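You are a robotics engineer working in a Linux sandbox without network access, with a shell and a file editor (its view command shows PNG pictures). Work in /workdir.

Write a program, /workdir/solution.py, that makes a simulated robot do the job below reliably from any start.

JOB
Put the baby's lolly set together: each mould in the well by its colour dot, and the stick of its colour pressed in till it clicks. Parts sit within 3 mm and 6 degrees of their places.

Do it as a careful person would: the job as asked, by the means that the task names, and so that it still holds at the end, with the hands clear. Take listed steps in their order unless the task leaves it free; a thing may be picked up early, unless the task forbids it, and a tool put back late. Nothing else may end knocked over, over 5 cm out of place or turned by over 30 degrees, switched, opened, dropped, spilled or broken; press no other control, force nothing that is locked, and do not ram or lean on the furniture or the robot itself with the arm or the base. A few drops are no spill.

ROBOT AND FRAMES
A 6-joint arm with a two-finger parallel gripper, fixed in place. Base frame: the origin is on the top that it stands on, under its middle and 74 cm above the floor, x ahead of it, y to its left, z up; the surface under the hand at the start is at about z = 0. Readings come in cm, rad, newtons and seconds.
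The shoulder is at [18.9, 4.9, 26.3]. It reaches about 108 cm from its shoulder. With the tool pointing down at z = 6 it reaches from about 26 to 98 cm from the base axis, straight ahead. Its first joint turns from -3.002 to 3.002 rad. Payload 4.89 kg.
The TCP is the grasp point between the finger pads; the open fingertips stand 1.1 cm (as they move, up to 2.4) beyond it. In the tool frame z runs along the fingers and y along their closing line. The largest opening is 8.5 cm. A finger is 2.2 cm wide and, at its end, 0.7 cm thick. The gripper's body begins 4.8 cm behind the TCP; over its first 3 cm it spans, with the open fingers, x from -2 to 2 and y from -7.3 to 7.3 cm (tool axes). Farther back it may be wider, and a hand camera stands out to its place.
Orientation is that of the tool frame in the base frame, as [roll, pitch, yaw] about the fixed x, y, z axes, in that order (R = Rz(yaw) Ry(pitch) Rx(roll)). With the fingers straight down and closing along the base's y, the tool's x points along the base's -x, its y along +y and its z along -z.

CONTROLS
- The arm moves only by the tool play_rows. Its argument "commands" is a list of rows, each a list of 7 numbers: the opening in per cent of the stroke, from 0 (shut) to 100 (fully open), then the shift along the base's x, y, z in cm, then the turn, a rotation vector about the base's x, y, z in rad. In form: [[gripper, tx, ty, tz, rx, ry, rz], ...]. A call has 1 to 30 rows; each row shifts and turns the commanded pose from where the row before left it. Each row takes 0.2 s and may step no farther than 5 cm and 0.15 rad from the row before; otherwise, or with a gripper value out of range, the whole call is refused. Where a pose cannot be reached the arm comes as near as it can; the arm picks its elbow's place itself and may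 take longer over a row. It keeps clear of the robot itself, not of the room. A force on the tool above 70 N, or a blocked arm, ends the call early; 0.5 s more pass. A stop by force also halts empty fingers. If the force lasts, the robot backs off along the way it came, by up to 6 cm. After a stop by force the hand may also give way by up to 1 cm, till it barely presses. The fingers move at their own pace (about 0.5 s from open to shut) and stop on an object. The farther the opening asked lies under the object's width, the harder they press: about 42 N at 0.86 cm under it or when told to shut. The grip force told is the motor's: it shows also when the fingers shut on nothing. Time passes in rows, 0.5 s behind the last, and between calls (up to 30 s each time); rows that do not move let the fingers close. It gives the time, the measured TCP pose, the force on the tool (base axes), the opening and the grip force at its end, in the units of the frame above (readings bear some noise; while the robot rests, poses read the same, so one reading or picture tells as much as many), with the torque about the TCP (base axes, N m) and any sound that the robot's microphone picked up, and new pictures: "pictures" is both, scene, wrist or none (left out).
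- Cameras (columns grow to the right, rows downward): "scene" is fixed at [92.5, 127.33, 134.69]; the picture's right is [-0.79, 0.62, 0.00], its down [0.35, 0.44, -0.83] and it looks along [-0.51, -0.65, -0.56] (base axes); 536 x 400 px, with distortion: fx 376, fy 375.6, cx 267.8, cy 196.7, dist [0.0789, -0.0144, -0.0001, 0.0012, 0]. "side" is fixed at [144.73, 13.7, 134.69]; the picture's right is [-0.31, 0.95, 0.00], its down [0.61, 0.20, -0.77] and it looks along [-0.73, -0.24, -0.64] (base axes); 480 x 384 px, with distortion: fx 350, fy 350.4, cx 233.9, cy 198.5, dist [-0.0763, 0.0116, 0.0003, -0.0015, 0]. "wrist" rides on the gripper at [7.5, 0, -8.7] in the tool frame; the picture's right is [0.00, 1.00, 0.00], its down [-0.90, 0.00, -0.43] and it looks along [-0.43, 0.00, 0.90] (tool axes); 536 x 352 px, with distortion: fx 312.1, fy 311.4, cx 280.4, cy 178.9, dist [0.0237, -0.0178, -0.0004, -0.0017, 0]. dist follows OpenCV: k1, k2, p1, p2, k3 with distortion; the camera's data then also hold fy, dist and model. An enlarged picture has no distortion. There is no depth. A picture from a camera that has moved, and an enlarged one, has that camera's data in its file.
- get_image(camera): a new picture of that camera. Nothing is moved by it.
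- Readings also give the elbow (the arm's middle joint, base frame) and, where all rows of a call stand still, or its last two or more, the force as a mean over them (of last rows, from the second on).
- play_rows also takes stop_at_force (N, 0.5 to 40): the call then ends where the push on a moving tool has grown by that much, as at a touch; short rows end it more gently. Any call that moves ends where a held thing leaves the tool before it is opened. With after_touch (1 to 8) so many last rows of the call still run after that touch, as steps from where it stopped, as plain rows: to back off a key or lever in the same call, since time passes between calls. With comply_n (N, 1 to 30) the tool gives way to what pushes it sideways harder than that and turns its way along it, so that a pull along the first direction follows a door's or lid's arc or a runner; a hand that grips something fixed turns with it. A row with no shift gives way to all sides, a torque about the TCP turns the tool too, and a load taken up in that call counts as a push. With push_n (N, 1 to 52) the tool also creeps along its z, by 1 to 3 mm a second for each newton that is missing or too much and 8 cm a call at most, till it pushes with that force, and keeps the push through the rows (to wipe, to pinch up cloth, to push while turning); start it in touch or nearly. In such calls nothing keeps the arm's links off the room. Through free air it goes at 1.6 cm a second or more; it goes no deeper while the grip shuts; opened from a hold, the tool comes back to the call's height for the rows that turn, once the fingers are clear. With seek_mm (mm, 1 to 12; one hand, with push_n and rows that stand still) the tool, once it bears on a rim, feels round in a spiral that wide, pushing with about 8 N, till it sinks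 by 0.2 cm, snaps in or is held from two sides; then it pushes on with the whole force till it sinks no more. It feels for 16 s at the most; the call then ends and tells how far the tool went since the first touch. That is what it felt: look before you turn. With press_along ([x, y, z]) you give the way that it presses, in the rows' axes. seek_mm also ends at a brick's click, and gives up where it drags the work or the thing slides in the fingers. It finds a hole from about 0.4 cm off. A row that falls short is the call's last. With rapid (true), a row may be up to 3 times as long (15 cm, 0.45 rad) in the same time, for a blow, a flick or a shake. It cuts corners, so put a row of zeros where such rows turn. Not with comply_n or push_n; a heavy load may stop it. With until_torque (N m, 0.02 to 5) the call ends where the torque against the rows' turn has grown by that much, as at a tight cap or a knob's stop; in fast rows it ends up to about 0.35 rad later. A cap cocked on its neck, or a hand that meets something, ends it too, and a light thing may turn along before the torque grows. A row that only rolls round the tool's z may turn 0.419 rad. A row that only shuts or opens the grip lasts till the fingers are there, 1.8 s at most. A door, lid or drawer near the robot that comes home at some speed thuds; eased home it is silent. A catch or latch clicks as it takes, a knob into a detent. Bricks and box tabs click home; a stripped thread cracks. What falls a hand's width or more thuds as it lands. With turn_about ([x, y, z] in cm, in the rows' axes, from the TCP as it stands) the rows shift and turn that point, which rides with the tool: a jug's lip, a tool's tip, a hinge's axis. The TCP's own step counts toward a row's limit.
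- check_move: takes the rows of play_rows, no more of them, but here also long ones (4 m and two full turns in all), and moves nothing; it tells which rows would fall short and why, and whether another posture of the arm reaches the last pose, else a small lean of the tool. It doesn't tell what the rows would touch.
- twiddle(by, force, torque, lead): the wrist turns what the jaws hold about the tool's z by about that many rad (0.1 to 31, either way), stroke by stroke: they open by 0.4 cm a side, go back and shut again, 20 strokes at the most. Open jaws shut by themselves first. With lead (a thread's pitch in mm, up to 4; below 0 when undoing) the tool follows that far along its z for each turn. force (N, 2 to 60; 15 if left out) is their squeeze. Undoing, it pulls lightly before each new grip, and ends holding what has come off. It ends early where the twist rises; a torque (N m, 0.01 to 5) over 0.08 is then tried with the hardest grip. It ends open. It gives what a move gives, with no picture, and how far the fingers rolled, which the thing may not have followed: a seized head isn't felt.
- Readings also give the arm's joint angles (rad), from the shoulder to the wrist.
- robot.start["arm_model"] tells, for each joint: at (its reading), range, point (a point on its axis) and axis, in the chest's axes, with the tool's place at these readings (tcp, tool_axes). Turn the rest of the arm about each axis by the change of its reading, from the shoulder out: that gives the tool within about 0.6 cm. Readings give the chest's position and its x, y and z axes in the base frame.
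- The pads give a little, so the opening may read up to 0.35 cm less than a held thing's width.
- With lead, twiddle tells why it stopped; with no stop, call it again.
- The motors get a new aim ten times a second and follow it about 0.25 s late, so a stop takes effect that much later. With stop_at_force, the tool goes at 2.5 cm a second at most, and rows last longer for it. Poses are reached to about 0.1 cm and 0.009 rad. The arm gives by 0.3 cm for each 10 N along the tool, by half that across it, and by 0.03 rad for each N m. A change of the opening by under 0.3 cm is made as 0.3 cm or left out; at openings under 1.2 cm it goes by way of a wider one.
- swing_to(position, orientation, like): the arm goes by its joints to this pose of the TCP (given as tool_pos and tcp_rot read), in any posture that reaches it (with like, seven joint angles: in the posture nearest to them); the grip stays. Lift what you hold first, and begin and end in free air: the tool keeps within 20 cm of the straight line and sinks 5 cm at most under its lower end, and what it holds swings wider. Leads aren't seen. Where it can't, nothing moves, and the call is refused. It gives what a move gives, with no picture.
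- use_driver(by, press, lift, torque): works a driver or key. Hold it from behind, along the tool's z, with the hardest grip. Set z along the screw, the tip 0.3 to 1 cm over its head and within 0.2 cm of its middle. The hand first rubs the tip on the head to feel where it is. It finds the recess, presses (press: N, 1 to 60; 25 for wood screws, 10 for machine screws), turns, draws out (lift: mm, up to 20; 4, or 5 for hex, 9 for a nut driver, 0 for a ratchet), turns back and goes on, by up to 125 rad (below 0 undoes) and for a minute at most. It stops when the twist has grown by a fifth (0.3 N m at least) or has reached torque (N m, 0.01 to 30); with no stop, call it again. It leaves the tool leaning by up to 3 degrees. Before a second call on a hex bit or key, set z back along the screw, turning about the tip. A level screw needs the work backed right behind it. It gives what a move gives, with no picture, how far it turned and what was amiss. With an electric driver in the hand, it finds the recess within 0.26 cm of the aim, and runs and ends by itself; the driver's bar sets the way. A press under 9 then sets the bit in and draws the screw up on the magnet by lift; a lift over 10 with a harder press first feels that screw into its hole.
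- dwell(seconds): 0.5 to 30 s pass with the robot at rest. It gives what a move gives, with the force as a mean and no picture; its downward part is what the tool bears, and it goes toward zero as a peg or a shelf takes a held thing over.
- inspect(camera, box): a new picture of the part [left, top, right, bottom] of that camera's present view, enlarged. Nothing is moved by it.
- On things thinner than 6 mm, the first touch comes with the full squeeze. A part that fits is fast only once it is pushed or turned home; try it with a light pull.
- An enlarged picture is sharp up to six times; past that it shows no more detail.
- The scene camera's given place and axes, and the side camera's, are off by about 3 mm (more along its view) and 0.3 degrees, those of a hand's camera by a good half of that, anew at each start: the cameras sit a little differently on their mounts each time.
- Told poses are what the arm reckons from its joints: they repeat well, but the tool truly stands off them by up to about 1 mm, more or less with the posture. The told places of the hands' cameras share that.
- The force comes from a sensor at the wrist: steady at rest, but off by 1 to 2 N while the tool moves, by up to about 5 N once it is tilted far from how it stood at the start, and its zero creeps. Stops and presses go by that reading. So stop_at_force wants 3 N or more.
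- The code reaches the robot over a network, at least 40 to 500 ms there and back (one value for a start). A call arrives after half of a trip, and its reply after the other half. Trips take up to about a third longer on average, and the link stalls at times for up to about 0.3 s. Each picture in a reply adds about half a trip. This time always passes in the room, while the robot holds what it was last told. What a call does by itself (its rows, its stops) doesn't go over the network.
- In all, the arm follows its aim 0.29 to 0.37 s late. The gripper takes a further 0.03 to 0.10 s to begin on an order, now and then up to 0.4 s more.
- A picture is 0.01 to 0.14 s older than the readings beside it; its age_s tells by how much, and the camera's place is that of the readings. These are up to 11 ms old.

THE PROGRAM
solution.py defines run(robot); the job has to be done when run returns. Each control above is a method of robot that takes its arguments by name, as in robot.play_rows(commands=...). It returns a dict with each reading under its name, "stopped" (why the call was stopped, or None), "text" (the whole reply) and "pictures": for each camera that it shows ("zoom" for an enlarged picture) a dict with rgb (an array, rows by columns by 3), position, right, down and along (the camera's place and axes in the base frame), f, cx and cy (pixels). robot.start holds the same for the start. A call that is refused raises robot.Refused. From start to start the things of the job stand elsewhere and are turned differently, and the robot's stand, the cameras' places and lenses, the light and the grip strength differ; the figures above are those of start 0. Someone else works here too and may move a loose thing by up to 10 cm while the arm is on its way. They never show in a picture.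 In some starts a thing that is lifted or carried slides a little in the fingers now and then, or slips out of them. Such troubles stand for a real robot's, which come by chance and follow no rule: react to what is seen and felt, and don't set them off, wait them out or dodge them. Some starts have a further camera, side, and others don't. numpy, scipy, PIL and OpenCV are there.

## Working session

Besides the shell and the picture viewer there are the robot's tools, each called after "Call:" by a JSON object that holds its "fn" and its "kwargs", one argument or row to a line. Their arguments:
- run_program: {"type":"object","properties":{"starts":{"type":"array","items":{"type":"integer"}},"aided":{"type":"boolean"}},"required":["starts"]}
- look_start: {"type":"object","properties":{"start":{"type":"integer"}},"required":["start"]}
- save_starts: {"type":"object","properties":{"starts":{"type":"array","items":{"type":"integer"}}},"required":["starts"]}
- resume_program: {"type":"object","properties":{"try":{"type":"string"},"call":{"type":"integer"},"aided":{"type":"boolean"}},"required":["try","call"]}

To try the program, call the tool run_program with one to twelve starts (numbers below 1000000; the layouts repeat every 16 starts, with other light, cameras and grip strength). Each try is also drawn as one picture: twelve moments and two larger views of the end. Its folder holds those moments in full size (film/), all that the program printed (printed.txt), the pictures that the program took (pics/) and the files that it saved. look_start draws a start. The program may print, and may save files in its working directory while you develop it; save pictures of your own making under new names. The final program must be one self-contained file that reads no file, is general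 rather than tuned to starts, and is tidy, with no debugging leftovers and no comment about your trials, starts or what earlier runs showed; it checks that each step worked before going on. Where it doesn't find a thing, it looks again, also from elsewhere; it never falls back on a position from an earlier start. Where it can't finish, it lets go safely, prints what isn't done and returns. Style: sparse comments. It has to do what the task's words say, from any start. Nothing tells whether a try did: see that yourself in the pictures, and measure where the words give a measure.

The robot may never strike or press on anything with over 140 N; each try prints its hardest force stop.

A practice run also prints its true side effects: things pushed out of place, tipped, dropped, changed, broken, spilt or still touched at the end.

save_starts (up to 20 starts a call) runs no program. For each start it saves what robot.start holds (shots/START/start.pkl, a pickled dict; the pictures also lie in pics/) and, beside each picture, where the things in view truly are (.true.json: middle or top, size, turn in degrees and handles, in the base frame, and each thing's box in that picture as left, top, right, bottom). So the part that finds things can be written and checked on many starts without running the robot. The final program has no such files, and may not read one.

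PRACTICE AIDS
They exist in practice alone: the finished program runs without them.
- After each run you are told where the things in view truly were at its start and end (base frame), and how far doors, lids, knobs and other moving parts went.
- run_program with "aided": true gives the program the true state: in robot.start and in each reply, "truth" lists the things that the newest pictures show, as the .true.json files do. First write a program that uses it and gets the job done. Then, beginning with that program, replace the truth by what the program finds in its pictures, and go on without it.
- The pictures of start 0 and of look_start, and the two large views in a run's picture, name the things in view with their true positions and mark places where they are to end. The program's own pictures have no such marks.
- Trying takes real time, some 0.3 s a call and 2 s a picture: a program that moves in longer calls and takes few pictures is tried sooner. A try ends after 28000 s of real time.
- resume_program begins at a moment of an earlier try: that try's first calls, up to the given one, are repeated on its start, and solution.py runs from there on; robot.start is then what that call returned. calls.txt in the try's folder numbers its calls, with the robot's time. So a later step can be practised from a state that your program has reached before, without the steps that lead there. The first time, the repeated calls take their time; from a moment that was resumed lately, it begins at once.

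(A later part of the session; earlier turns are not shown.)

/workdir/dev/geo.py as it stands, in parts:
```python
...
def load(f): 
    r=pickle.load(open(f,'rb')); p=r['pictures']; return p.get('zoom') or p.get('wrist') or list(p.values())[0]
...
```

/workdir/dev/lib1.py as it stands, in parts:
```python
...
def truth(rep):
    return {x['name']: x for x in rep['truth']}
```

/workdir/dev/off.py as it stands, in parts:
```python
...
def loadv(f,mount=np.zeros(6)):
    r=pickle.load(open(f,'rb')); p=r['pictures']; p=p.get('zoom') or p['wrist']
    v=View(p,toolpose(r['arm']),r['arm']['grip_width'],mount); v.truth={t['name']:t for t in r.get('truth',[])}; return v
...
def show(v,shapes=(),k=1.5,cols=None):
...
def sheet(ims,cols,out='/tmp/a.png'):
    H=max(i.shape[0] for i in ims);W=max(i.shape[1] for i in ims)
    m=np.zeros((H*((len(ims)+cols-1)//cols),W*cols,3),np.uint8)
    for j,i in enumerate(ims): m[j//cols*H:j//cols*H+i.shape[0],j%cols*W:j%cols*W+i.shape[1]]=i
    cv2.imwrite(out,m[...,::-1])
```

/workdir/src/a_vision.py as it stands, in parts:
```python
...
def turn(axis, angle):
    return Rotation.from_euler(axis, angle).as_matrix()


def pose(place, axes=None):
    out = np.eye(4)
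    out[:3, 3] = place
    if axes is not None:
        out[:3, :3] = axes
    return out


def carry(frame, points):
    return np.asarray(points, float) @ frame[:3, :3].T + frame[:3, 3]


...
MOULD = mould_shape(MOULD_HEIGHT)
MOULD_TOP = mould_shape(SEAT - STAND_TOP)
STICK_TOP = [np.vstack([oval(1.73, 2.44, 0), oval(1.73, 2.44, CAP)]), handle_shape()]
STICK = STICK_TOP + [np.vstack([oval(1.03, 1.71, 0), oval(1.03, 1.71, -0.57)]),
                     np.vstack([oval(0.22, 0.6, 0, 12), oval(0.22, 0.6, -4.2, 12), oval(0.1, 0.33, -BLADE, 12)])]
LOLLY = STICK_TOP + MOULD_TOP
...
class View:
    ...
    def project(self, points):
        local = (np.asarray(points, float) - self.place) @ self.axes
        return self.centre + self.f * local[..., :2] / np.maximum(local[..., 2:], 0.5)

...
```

```bash
cd /workdir; wc -l src/*; cut -c1-230 runs/010_start0/trace.txt | head -170
```

```text
  357 src/a_vision.py
  146 src/b_arm.py
  125 src/c_find.py
  422 src/d_job.py
   73 src/z_dev.py
 1123 total
   1.4 #1 survey<work 3 [32.74 -32.55 41.99] F [-0.1 -0.1 -0.3] M [0.01 -0.02 -0.01] w 8.51 0.1 j7 -1.208 
   8.3 #3 travel<overviews 26 [15.16 -52.17 42.02] F [0.2 -0.6 -0.4] M [0.13 0.01 0.08] w 1.43 0.1 j7 1.086 
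   8.3 #4 LOOK v001 overviews<survey drift [-0.03 0.02 0.01] bearing 10 slant 25
  11.4 #6 travel<overviews 7 [32.51 -45.85 41.96] F [-0.2 -1.4 -0.5] M [0.22 -0.04 0.09] w 1.43 0.0 j7 1.087 
  11.4 #7 LOOK v002 overviews<survey drift [0.01 0.03 -0.03] bearing 30 slant 25
  14.5 #9 travel<overviews 7 [46.59 -34.02 42.00] F [-0.9 -1.0 -0.6] M [0.16 -0.15 0.03] w 1.43 0.0 j7 1.091 
  14.5 #10 LOOK v003 overviews<survey drift [-0.01 0.03 0.00] bearing 50 slant 25
  17.6 #12 travel<overviews 7 [55.80 -18.12 41.96] F [-0.8 -0.7 -0.1] M [0.10 -0.12 -0.02] w 1.43 0.0 j7 1.087 
  17.6 #13 LOOK v004 overviews<survey drift [-0.00 0.00 -0.03] bearing 70 slant 25
  20.6 #15 travel<overviews 7 [59.01 -0.00 42.01] F [-1.4 -0.6 -0.2] M [0.07 -0.20 -0.09] w 1.43 0.1 j7 1.086 
  20.6 #16 LOOK v005 overviews<survey drift [0.01 -0.00 0.01] bearing 90 slant 25
  23.9 #18 travel<overviews 7 [55.79 18.09 41.95] F [-1.4 -1.3 0.0] M [0.13 -0.19 -0.13] w 1.43 0.2 j7 1.086 
  23.9 #19 LOOK v006 overviews<survey drift [-0.01 -0.03 -0.03] bearing 110 slant 25
  23.9      find red mould 0.93 [83.08 -28.95 3.00] yaw 15.1 tilt 1.1 | err [-0.12 0.05 -0.50] yaw 5.1 true tilt 0
  23.9      find red mould 0.67 [15.47 -37.28 3.33] yaw 96.4 tilt 0.3 | err [-67.73 -8.28 -0.17] yaw 86.4 true tilt 0
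  23.9      find red stick 0.98 [15.75 -37.58 5.15] yaw 84.2 tilt 0.0 | err [-0.05 0.12 0.05] yaw 0.2 true tilt 0
  23.9      find red stick 0.53 [82.14 -28.69 4.40] yaw 40.9 tilt 0.2 | err [66.34 9.01 -0.70] yaw -43.1 true tilt 0
  23.9      find yellow mould 0.86 [70.60 -21.96 3.02] yaw 17.1 tilt 1.8 | err [-0.20 0.14 -0.48] yaw 7.1 true tilt 0
  23.9      find yellow mould 0.46 [17.49 -21.32 4.24] yaw 80.1 tilt 0.1 | err [-53.31 0.78 0.74] yaw 70.1 true tilt 0
  23.9      find yellow stick 0.96 [17.50 -21.37 4.98] yaw 81.8 tilt 0.7 | err [-0.10 0.23 -0.12] yaw -2.2 true tilt 0
  23.9      find yellow stick 0.62 [70.23 -21.84 4.34] yaw 34.9 tilt 0.2 | err [52.63 -0.24 -0.76] yaw -49.1 true tilt 0
  23.9      find green mould 0.95 [81.52 -20.13 2.83] yaw 14.0 tilt 0.8 | err [-0.08 -0.03 -0.67] yaw 4.0 true tilt 0
  23.9      find green mould 0.63 [16.08 -31.78 3.07] yaw -82.0 tilt 0.3 | err [-65.52 -11.68 -0.43] yaw 88.0 true tilt 0
  23.9      find green stick 0.98 [16.34 -32.09 4.80] yaw 84.1 tilt 0.5 | err [-0.06 0.21 -0.30] yaw 0.1 true tilt 0
  23.9      find green stick 0.74 [80.17 -19.83 5.10] yaw 71.6 tilt 0.2 | err [63.77 12.47 -0.00] yaw -12.4 true tilt 0
  23.9      find blue mould 0.92 [72.24 -30.87 2.98] yaw -162.3 tilt 1.3 | err [-0.16 0.03 -0.52] yaw 7.7 true tilt 0
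  23.9      find blue mould 0.46 [17.93 -15.92 4.27] yaw -66.4 tilt 0.2 | err [-54.47 14.98 0.77] yaw -76.4 true tilt 0
  23.9      find blue stick 0.96 [18.14 -16.01 4.98] yaw 82.8 tilt 0.4 | err [-0.06 0.19 -0.12] yaw -1.2 true tilt 0
  23.9      find blue stick 0.64 [71.61 -30.62 4.90] yaw 38.7 tilt 0.4 | err [53.41 -14.42 -0.20] yaw -45.3 true tilt 0
  23.9      find purple mould 0.93 [76.85 -25.49 3.02] yaw 17.4 tilt 1.3 | err [-0.15 0.01 -0.48] yaw 7.4 true tilt 0
  23.9      find purple mould 0.60 [16.51 -26.43 3.34] yaw 109.4 tilt 0.1 | err [-60.49 -0.93 -0.16] yaw -80.6 true tilt 0
  23.9      find purple stick 0.88 [16.94 -26.74 4.89] yaw 82.0 tilt 0.6 | err [-0.06 0.26 -0.21] yaw -2.0 true tilt 0
  23.9      find purple stick 0.61 [76.28 -25.31 4.67] yaw 53.1 tilt 0.3 | err [59.28 1.69 -0.43] yaw -30.9 true tilt 0
  32.7 #22 travel<calibrate 15 [46.58 -28.43 26.22] F [-1.1 0.0 -0.4] M [0.02 -0.16 -0.08] w 1.43 0.0 j7 0.518 
  32.7 #23 LOOK v007 calibrate<work drift [-0.00 -0.07 0.03] bearing 90 slant 25
  37.3 #26 travel<calibrate 13 [51.18 -21.60 23.11] F [-0.9 -0.7 0.4] M [0.05 -0.15 -0.06] w 1.43 0.0 j7 -0.379 
  37.3 #27 LOOK v008 calibrate<work drift [0.00 -0.01 0.03] bearing 165 slant 17
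  42.0 #30 travel<calibrate 14 [46.55 -14.74 18.74] F [0.1 -0.2 0.1] M [0.05 0.01 -0.01] w 1.43 0.0 j7 1.052 
  42.0 #31 LOOK v009 calibrate<work drift [-0.01 -0.01 -0.04] bearing 90 slant 20
  46.7 #34 travel<calibrate 13 [43.98 -21.31 23.49] F [-0.2 0.3 -0.4] M [-0.01 -0.04 0.01] w 1.43 0.0 j7 1.834 
  46.7 #35 LOOK v010 calibrate<work drift [0.01 0.01 0.03] bearing 21 slant 11
  51.1 #38 travel<calibrate 12 [46.60 -23.91 14.44] F [-0.5 0.2 0.4] M [-0.06 -0.07 -0.01] w 1.43 0.1 j7 0.672 
  51.1 #39 LOOK v011 calibrate<work drift [0.02 0.03 -0.04] bearing 90 slant 11
  51.1      stand True 5 [46.68 -23.45 3.60] -0.05 shift [0.110 -0.040 -0.002] mount [0.03 -0.01 -0.26]
  55.9 #43 travel<pick 12 [82.81 -28.79 16.45] F [-0.1 0.0 -0.3] M [-0.01 -0.03 -0.01] w 4.75 0.1 j7 0.784 
  55.9 #44 LOOK v012 pick<fit_in drift [-0.02 0.04 -0.03] bearing 105 slant 1
  55.9      fit remeasure<pick red mould score 0.83 [83.31 -29.01 3.41] yaw 9.8 tilt 1.3 | err [0.11 -0.01 -0.09] yaw -0.2 true tilt 0 moved [0.476 0.093]
  55.9      fit remeasure<pick red mould score 0.83 [83.29 -29.02 3.44] yaw 9.8 tilt 1.3 | err [0.09 -0.02 -0.06] yaw -0.2 true tilt 0 moved [0.496 0.094]
  59.5 #45 pick<fit_in 11 [83.16 -28.90 11.40] F [0.2 0.1 0.0] M [-0.01 0.03 0.02] w 4.75 0.1 j7 0.876 
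  59.5 #46 LOOK v013 pick<fit_in drift [-0.00 0.00 -0.01] bearing 100 slant 1
  59.5      fit remeasure<pick red mould score 0.91 [83.28 -28.97 3.57] yaw 9.9 tilt 1.2 | err [0.08 0.03 0.07] yaw -0.1 true tilt 0 moved [0.162 0.004]
  62.9 #47 pick<fit_in 9 [83.23 -28.97 7.11] F [-0.1 -0.4 0.3] M [0.06 -0.01 0.01] w 4.75 0.0 j7 0.876 
  62.9 #48 LOOK v014 pick<fit_in drift [0.00 -0.03 0.03] bearing 100 slant 1
  62.9      fit remeasure<pick red mould score 0.94 [83.27 -28.98 3.54] yaw 9.2 tilt 1.2 | err [0.07 0.02 0.04] yaw -0.8 true tilt 0 moved [0.033 0.014]
  64.6 #49 pick<fit_in 1 [83.30 -28.93 7.04] F [-0.2 -0.1 0.6] M [0.02 -0.03 0.00] w 4.75 0.1 j7 0.895 
  67.1 #50 pick<fit_in 3 [83.30 -28.92 7.03] F [-0.3 -0.2 0.4] M [0.04 -0.04 0.00] w 2.64 20.3 j7 0.895 
  69.2 #51 pick<fit_in 6 [83.27 -28.90 13.23] F [-0.3 -0.1 -0.4] M [0.03 -0.04 -0.01] w 2.64 19.9 j7 0.895 
  72.7 #53 travel<see_stand 11 [52.49 -22.46 19.25] F [-0.1 -0.2 -0.1] M [0.04 -0.02 0.01] w 2.64 20.2 j7 0.82 
  72.7 #54 LOOK v015 see_stand<deliver drift [0.01 0.04 0.01] bearing 90 slant 6
  72.7      stand True 5 [46.69 -23.41 3.60] -0.03 shift [0.003 0.034 0.000] mount [0.03 -0.01 -0.26]
  75.6 #57 travel<deliver 4 [58.36 -24.24 19.08] F [-0.8 -0.6 0.0] M [0.09 -0.12 0.01] w 2.64 19.7 j7 0.902 
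  75.6 #58 LOOK v016 deliver<fit_in drift [0.05 -0.02 -0.01] bearing 90 slant 0
  75.6      stand True 4 [46.68 -23.43 3.60] -0.04 shift [-0.010 -0.022 -0.000] mount [0.03 -0.01 -0.26]
  75.6      fit check_grip<deliver red mould score 0.97 [58.36 -24.19 15.59] yaw 0.1 tilt 1.2 | err [0.06 0.01 -0.01] yaw 0.1 true tilt 1 moved [0.030 0.022]
  75.6          prior [58.37 -24.24 15.58] yaw 0.0 tilt 0.2 | err [0.07 -0.04 -0.02] yaw 0.0 true tilt 1 slide [-0.010 0.027 -0.006 0.013 0.017 -0.001]
  80.0 #59 seat<deliver 15 [58.31 -24.23 11.62] F [-0.5 0.1 0.1] M [0.00 -0.09 0.00] w 2.64 20.4 j7 0.902 
  80.0 #60 LOOK v017 seat<deliver drift [0.04 0.01 0.02] bearing 90 slant 0
  80.0      stand True 3 [46.70 -23.43 3.60] -0.03 shift [0.021 0.001 0.000] mount [0.03 -0.01 -0.26]
  80.0      fit check_grip<seat red mould score 0.98 [58.33 -24.12 8.15] yaw -0.1 tilt 1.1 | err [0.03 0.08 0.05] yaw -0.1 true tilt 1 moved [0.077 0.021]
  80.0          prior [58.32 -24.23 8.12] yaw 0.0 tilt 0.2 | err [0.02 -0.03 0.02] yaw 0.0 true tilt 1 slide [0.056 0.043 -0.031 0.012 0.017 0.001]
  81.8 #61 seat<deliver 2 [58.32 -24.22 11.24] F [-0.8 0.0 0.2] M [0.00 -0.12 0.02] w 2.64 20.4 j7 0.902 
  86.2 #62 seat<deliver 18 [58.31 -24.25 7.45] F [-0.3 -0.6 0.4] M [0.05 -0.07 0.01] w 2.64 20.1 j7 0.902 stopped in row 18: the force on the tool changed by as much as was asked; the commanded pose now lies on the row's line, as 
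  88.0 #63 let_go<deliver 3 [58.30 -24.25 7.44] F [-0.4 -0.3 -0.3] M [0.04 -0.06 0.00] w 3.37 0.2 j7 0.902 
  89.9 #64 deliver<fit_in 5 [58.28 -24.23 14.41] F [-0.6 0.1 -0.1] M [0.00 -0.09 -0.01] w 3.37 0.1 j7 0.902 
  89.9 #65 LOOK v018 fit_in<work drift [-0.00 0.02 -0.04] bearing 90 slant 0
  89.9      fit remeasure<inspect red mould score 0.88 [58.32 -23.97 4.11] yaw -0.5 tilt 1.3 | err [0.02 0.23 0.21] yaw -1.5 true tilt 0 moved [0.286 0.024]
  89.9 #66 check choose_grasp<pick 10 would fall short: row 6, 7, 8, 9, 10 (row 6: the arm would meet the robot's body; short by 7.0 cm and 0.209 rad; no clear posture reaches the last pose from here; it does with the tool turned 
  89.9 #67 check choose_grasp<pick 11 would fall short: row 6, 7, 8, 9, 10, 11 (row 6: the arm would meet the robot's body; short by 1.3 cm and 0.035 rad; no clear posture reaches the last pose from here; it does with the tool tur
  89.9 #68 check choose_grasp<pick 11 would fall short: row 6, 7, 8, 9, 10, 11 (row 6: the arm would meet the robot's body; short by 4.4 cm and 0.105 rad; no clear posture reaches the last pose from here; it does with the tool tur
  96.6 #72 travel<pick 16 [20.43 -38.06 18.07] F [0.1 0.1 0.8] M [-0.04 -0.05 -0.04] w 3.37 0.0 j7 1.983 
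  96.6 #73 LOOK v019 pick<fit_in drift [-0.01 0.00 0.02] bearing -6 slant 25
  96.6      fit remeasure<pick red stick score 0.99 [15.71 -37.64 4.96] yaw 83.3 tilt 0.3 | err [-0.09 0.06 -0.14] yaw -0.7 true tilt 0 moved [0.205 0.017]
 100.4 #74 pick<fit_in 12 [18.05 -37.87 12.91] F [-0.8 0.0 0.7] M [-0.03 -0.16 -0.06] w 3.37 0.1 j7 1.936 
 100.4 #75 LOOK v020 pick<fit_in drift [-0.00 0.02 0.02] bearing -7 slant 25
 100.4      fit remeasure<pick red stick score 0.99 [15.72 -37.64 5.01] yaw 83.5 tilt 0.3 | err [-0.08 0.06 -0.09] yaw -0.5 true tilt 0 moved [0.050 0.005]
 103.6 #76 pick<fit_in 9 [16.14 -37.70 8.87] F [-0.8 -0.3 0.4] M [0.00 -0.13 -0.06] w 3.37 0.1 j7 1.885 
 103.6 #77 LOOK v021 pick<fit_in drift [-0.03 -0.01 0.01] bearing -7 slant 25
 103.6      fit remeasure<pick red stick score 0.98 [15.70 -37.65 5.03] yaw 83.2 tilt 0.3 | err [-0.10 0.05 -0.07] yaw -0.8 true tilt 0 moved [0.030 0.005]
 105.2 #78 pick<fit_in 1 [16.15 -37.69 8.86] F [-0.9 -0.2 0.5] M [-0.01 -0.15 -0.07] w 3.37 0.1 j7 1.88 
 107.0 #79 pick<fit_in 3 [16.14 -37.70 8.88] F [-0.8 -0.1 0.5] M [-0.03 -0.11 -0.06] w 1.21 30.5 j7 1.88 
 108.8 #80 pick<fit_in 4 [16.15 -37.65 13.42] F [-0.7 -0.5 -0.1] M [0.04 -0.09 -0.08] w 1.21 30.5 j7 1.88 
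 113.5 #82 travel<see_stand 17 [52.53 -22.45 19.69] F [-0.6 -0.1 0.4] M [-0.01 -0.10 -0.02] w 1.21 30.4 j7 0.824 
 113.5 #83 LOOK v022 see_stand<deliver drift [0.02 0.03 -0.04] bearing 90 slant 6
 113.5      stand True 5 [46.68 -23.42 3.60] -0.04 shift [-0.013 0.016 -0.000] mount [0.03 -0.01 -0.26]
 116.9 #86 travel<deliver 7 [58.27 -23.69 20.48] F [0.3 -0.2 -0.5] M [0.02 0.05 -0.01] w 1.21 30.5 j7 1.03 
 116.9 #87 LOOK v023 deliver<fit_in drift [-0.01 0.03 0.03] bearing 90 slant 25
 116.9      stand False 0 [46.68 -23.42 3.60] -0.04 shift [0.000 0.000 0.000] mount [0.03 -0.01 -0.26]
 116.9      fit check_grip<deliver red stick score 0.93 [58.31 -24.11 16.74] yaw -179.5 tilt 0.4 | err [0.11 -0.01 0.04] yaw 0.5 true tilt 0 moved [0.131 0.015]
 116.9          prior [58.27 -24.17 16.64] yaw 179.7 tilt 0.1 | err [0.07 -0.07 -0.06] yaw -0.3 true tilt 0 slide [0.015 0.042 -0.123 -0.002 -0.007 -0.013]
 120.3 #88 press<deliver 10 [58.31 -23.82 15.92] F [0.4 0.2 0.2] M [0.03 0.06 -0.02] w 1.21 30.2 j7 1.028 
 122.8 #89 press<deliver 8 [58.26 -23.81 13.12] F [0.3 0.0 0.8] M [0.01 0.05 0.00] w 1.21 31.4 j7 1.028 
 124.6 #90 press<deliver 4 [58.29 -23.79 12.72] F [0.0 -0.4 1.8] M [0.07 0.02 0.01] w 1.21 30.9 j7 1.03 
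 126.4 #91 press<deliver 4 [58.28 -23.76 12.34] F [0.0 -0.5 3.4] M [0.10 0.07 -0.02] w 1.21 30.9 j7 1.03 
 128.2 #92 press<deliver 4 [58.28 -23.77 12.01] F [-0.6 0.0 5.1] M [0.03 0.12 -0.02] w 1.21 30.8 j7 1.03 
 130.1 #93 press<deliver 4 [58.29 -23.80 11.49] F [-0.2 -0.2 4.8] M [0.03 0.18 -0.05] w 1.21 30.7 j7 1.03 
 131.9 #94 press<deliver 4 [58.31 -23.77 11.10] F [-0.6 0.0 4.8] M [-0.01 0.10 -0.02] w 1.21 30.9 j7 1.03 
 133.3 #95 press<deliver 2 [58.32 -23.79 10.91] F [-0.4 0.0 5.1] M [0.04 0.16 -0.04] w 1.21 30.5 j7 1.03 
 134.6 #96 press<deliver 2 [58.33 -23.78 10.69] F [-0.6 0.0 5.1] M [0.02 0.16 -0.03] w 1.21 30.5 j7 1.03 
 136.0 #97 press<deliver 2 [58.34 -23.80 10.47] F [-0.4 0.5 5.2] M [0.01 0.17 -0.04] w 1.21 31.1 j7 1.03 
 137.3 #98 press<deliver 2 [58.36 -23.79 10.26] F [-0.7 0.2 5.7] M [0.05 0.08 0.00] w 1.21 30.5 j7 1.03 heard: snap
 138.4 #99 press<deliver 1 [58.29 -23.77 10.27] F [0.1 -0.2 1.0] M [0.05 0.02 -0.01] w 1.21 30.8 j7 1.03 
 140.2 #100 let_go<deliver 3 [58.29 -23.77 10.26] F [-0.2 0.0 0.0] M [0.02 0.00 0.01] w 1.87 0.1 j7 1.019 
 142.2 #101 deliver<fit_in 5 [58.27 -20.85 16.60] F [-0.2 -0.3 0.0] M [0.05 -0.03 0.01] w 1.87 0.1 j7 1.072 
 142.2 #102 LOOK v024 fit_in<work drift [-0.02 -0.07 -0.00] bearing 90 slant 25
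 142.2      fit remeasure<inspect red stick score 0.90 [58.31 -23.72 6.76] yaw -0.1 tilt 0.2 | err [0.01 0.48 0.26] yaw -0.1 true tilt 0 moved [0.563 0.004]
 142.2 !!!! red stick: the red stick is not in its place
 143.8 #103 withdraw<fit_in 1 [58.29 -20.85 16.62] F [0.0 -0.4 0.0] M [0.06 0.00 0.00] w 1.87 0.1 j7 1.072 
 144.9 #104 withdraw<fit_in 1 [58.30 -20.85 16.62] F [-0.1 -0.2 -0.2] M [0.02 0.00 0.00] w 1.87 0.1 j7 1.072 
 147.6 #108 travel<pick 3 [58.32 -19.12 19.64] F [0.1 -0.4 -0.7] M [0.04 0.03 -0.02] w 3.19 0.0 j7 1.115 
 147.6 #109 LOOK v025 pick<fit_in drift [-0.03 -0.06 -0.02] bearing 90 slant 25
 147.6      fit remeasure<pick red stick score 0.89 [58.32 -23.68 6.84] yaw -0.5 tilt 0.2 | err [0.02 0.52 0.34] yaw -0.5 true tilt 0 moved [0.096 0.006]
 151.2 #110 pick<fit_in 11 [58.40 -21.33 14.74] F [0.2 0.6 0.2] M [-0.05 0.03 0.00] w 3.19 0.0 j7 1.075 
 151.2 #111 LOOK v026 pick<fit_in drift [0.02 -0.03 -0.01] bearing 90 slant 25
 151.2      fit remeasure<pick red stick score 0.90 [58.32 -23.73 6.72] yaw -0.1 tilt 0.1 | err [0.02 0.47 0.22] yaw -0.1 true tilt 0 moved [0.131 0.008]
 154.5 #112 pick<fit_in 10 [58.35 -23.24 10.61] F [0.8 -0.3 0.3] M [0.08 0.12 -0.05] w 3.19 0.0 j7 1.04 
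 154.5 #113 LOOK v027 pick<fit_in drift [0.02 0.01 0.03] bearing 90 slant 25
 154.5      fit remeasure<pick red stick score 0.91 [58.32 -23.90 6.55] yaw 0.3 tilt 0.4 | err [0.02 0.30 0.05] yaw 0.3 true tilt 0 moved [0.240 0.007]
 156.2 #114 pick<fit_in 1 [58.31 -23.48 10.38] F [0.1 0.2 0.7] M [0.05 0.05 -0.01] w 3.19 0.0 j7 1.025 
 158.0 #115 pick<fit_in 3 [58.31 -23.48 10.39] F [0.3 -0.1 0.8] M [0.08 0.05 -0.02] w 1.21 29.6 j7 1.025 
 158.0    MOVED red lolly mould [58.3, -24.2, 3.9] -179.0 0 -> [58.3, -24.1, 8.5] -179.0 0
 159.8 #116 pick<fit_in 4 [58.27 -23.47 15.00] F [0.2 0.0 0.1] M [0.04 0.04 -0.02] w 1.21 29.0 j7 1.025 
 159.8    MOVED red lolly mould [58.3, -24.1, 8.5] -179.0 0 -> [52.4, -19.8, 13.8] -179.0 30
 162.7 #118 travel<see_stand 8 [52.47 -22.44 19.71] F [0.1 -0.1 -0.1] M [0.01 0.02 0.01] w 1.21 29.0 j7 0.819 
 162.7 #119 LOOK v028 see_stand<deliver drift [-0.01 0.03 -0.02] bearing 90 slant 6
 162.7      stand True 4 [46.67 -23.44 3.60] -0.06 shift [-0.008 -0.022 -0.000] mount [0.03 -0.01 -0.26]
 162.7    MOVED red lolly mould [52.5, -19.8, 13.8] -179.0 30 -> [58.3, -24.4, 14.0] -179.0 0
 166.2 #122 travel<deliver 7 [58.25 -23.76 20.44] F [0.4 0.0 0.1] M [0.05 0.08 -0.02] w 1.21 29.3 j7 1.023 
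 166.2 #123 LOOK v029 deliver<fit_in drift [-0.02 0.00 -0.00] bearing 90 slant 25
 166.2      stand False 0 [46.67 -23.44 3.60] -0.06 shift [0.000 0.000 0.000] mount [0.03 -0.01 -0.26]
 166.2      fit check_grip<deliver red stick score 0.46 [58.27 -21.46 17.62] yaw 1.4 tilt 36.1 | err [-0.03 3.04 1.02] yaw 1.4 true tilt 0 moved [2.651 0.628]
 166.2          prior [58.26 -24.23 16.60] yaw -0.1 tilt 0.2 | err [-0.04 0.27 -0.00] yaw -0.1 true tilt 0 slide [1.867 0.017 -1.882 0.001 0.627 -0.026]
 166.2    MOVED red lolly mould [58.3, -24.4, 14.0] -179.0 0 -> [58.2, -24.5, 9.5] -179.0 1
 169.4 #124 press<deliver 9 [58.26 -23.78 15.95] F [0.2 0.0 0.2] M [0.06 0.03 0.00] w 1.21 29.3 j7 1.025 
 169.4    MOVED red lolly mould [58.2, -24.5, 9.5] -179.0 1 -> [58.2, -24.5, 6.7] -179.0 1
 172.0 #125 press<deliver 8 [58.24 -23.78 13.14] F [0.3 -0.1 -0.3] M [0.03 0.07 -0.01] w 1.21 29.3 j7 1.025 
 172.0    MOVED red lolly mould [58.2, -24.5, 6.7] -179.0 1 -> [58.2, -24.5, 6.2] -179.0 0
 173.7 #126 press<deliver 4 [58.24 -23.78 12.70] F [0.6 0.2 0.5] M [0.08 0.05 -0.01] w 1.21 29.3 j7 1.025 
 173.7    MOVED red lolly mould [58.2, -24.5, 6.2] -179.0 0 -> [58.2, -24.5, 5.8] -179.0 0
 175.5 #127 press<deliver 4 [58.25 -23.75 12.25] F [0.4 0.2 0.4] M [0.09 0.07 0.00] w 1.21 29.7 j7 1.025 
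 175.5    MOVED red lolly mould [58.2, -24.5, 5.8] -179.0 0 -> [58.2, -24.4, 5.3] -179.0 0
 177.3 #128 press<deliver 4 [58.27 -23.73 11.77] F [0.2 0.4 0.0] M [0.04 0.03 0.01] w 1.21 29.9 j7 1.026 
 177.3    MOVED red lolly mould [58.2, -24.4, 5.3] -179.0 0 -> [58.2, -24.4, 4.8] -179.0 0
 179.1 #129 press<deliver 4 [58.27 -23.71 11.33] F [0.4 0.2 0.7] M [0.11 0.04 -0.01] w 1.21 28.9 j7 1.026 
 179.1    MOVED red lolly mould [58.2, -24.4, 4.8] -179.0 0 -> [58.2, -24.4, 4.5] -179.0 0
 180.8 #130 press<deliver 4 [58.26 -23.71 10.95] F [1.1 1.1 0.4] M [0.12 0.05 -0.01] w 1.21 30.1 j7 1.025 
 180.8    MOVED red lolly mould [58.2, -24.4, 4.5] -179.0 0 -> [58.2, -24.4, 4.2] -179.0 0
 182.2 #131 press<deliver 2 [58.23 -23.73 10.72] F [1.1 2.0 0.5] M [0.19 -0.09 0.02] w 1.21 29.7 j7 1.025 
 183.6 #132 press<deliver 2 [58.25 -23.71 10.51] F [1.1 1.0 0.9] M [0.21 -0.01 -0.01] w 1.21 30.1 j7 1.025 
 185.0 #133 press<deliver 2 [58.24 -23.73 10.37] F [1.6 2.1 2.9] M [0.27 -0.02 -0.01] w 1.21 29.9 j7 1.025 
 186.4 #134 press<deliver 2 [58.28 -23.71 10.36] F [-0.3 1.4 7.6] M [0.24 0.01 0.00] w 1.21 29.6 j7 1.026 
 187.7 #135 press<deliver 2 [58.28 -23.73 10.35] F [-0.3 2.2 12.2] M [0.35 0.04 0.00] w 1.21 29.7 j7 1.026 
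 189.1 #136 press<deliver 2 [58.29 -23.75 10.33] F [-0.4 2.5 14.9] M [0.31 0.04 0.00] w 1.21 29.5 j7 1.026 
 190.4 #137 press<deliver 2 [58.35 -23.75 10.32] F [-1.0 3.6 19.1] M [0.12 0.13 -0.03] w 1.21 29.4 j7 1.028 
 191.8 #138 press<deliver 2 [58.34 -23.75 10.30] F [-0.4 2.8 23.4] M [0.05 0.12 -0.03] w 1.21 30.2 j7 1.028 
 193.2 #139 press<deliver 2 [58.37 -23.75 10.28] F [-1.6 3.0 27.9] M [-0.11 0.20 -0.06] w 1.21 29.5 j7 1.03 
 194.5 #140 press<deliver 2 [58.38 -23.77 10.16] F [-2.6 2.0 30.3] M [-0.22 0.35 -0.10] w 1.21 30.0 j7 1.033 
 195.9 #141 press<deliver 2 [58.36 -23.79 10.05] F [-3.6 3.5 32.5] M [-0.15 0.27 -0.05] w 1.21 29.9 j7 1.031 
 197.2 #142 press<deliver 2 [58.37 -23.78 10.04] F [-4.2 4.3 37.2] M [-0.15 0.34 -0.07] w 1.21 29.8 j7 1.033 
 198.6 #143 press<deliver 2 [58.37 -23.78 10.03] F [-4.4 4.8 40.1] M [-0.12 0.39 -0.09] w 1.21 30.1 j7 1.033 
 199.7 #144 press<deliver 1 [58.27 -23.83 10.13] F [0.8 -0.1 2.7] M [-0.09 -0.03 0.02] w 1.21 29.7 j7 1.025 
```

```bash
cd /workdir; cat >> dev/off.py <<'EOF'
def loadj(f):
    r=pickle.load(open(f,'rb')); v=loadv(f,r['mount']); v.stand=r['stand']; v.grip=r['grip']; v.held=r['held']; return v
def tpose(t):
    return pose(np.array(t['centre'])+[0,0,3.1 if 'mould' in t['name'] else .5],turn('z',np.radians(t['yaw'])))
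def crop(v,shapes,P,h=70,k=4,cols=None):
    im=show(v,shapes,k,cols); u,w=(v.project(P)*k).astype(int); im=cv2.copyMakeBorder(im,*[h*k]*4,cv2.BORDER_CONSTANT)
    return im[max(0,w):w+2*h*k,max(0,u):u+2*h*k]
EOF
cat > /tmp/t.py <<'EOF'
exec(open('/workdir/dev/off.py').read())
D='/workdir/runs/010_start0/'; ims=[]
for n,name,shape,h in ((12,'mould',MOULD,60),(18,'mould',MOULD_TOP,60),(24,'stick',LOLLY,90),(25,'stick',LOLLY,90),(21,'stick',STICK_TOP,90),(23,'stick',STICK,90)):
    v=loadj(D+'v%03d.pkl'%n); T=tpose(v.truth['red lolly '+name])
    ims.append(crop(v,[(shape,T)],carry(T,[0,0,-1]),h,int(300/h),['red']))
sheet(ims,3)
EOF
python3 /tmp/t.py
```

```text
(no output)
```

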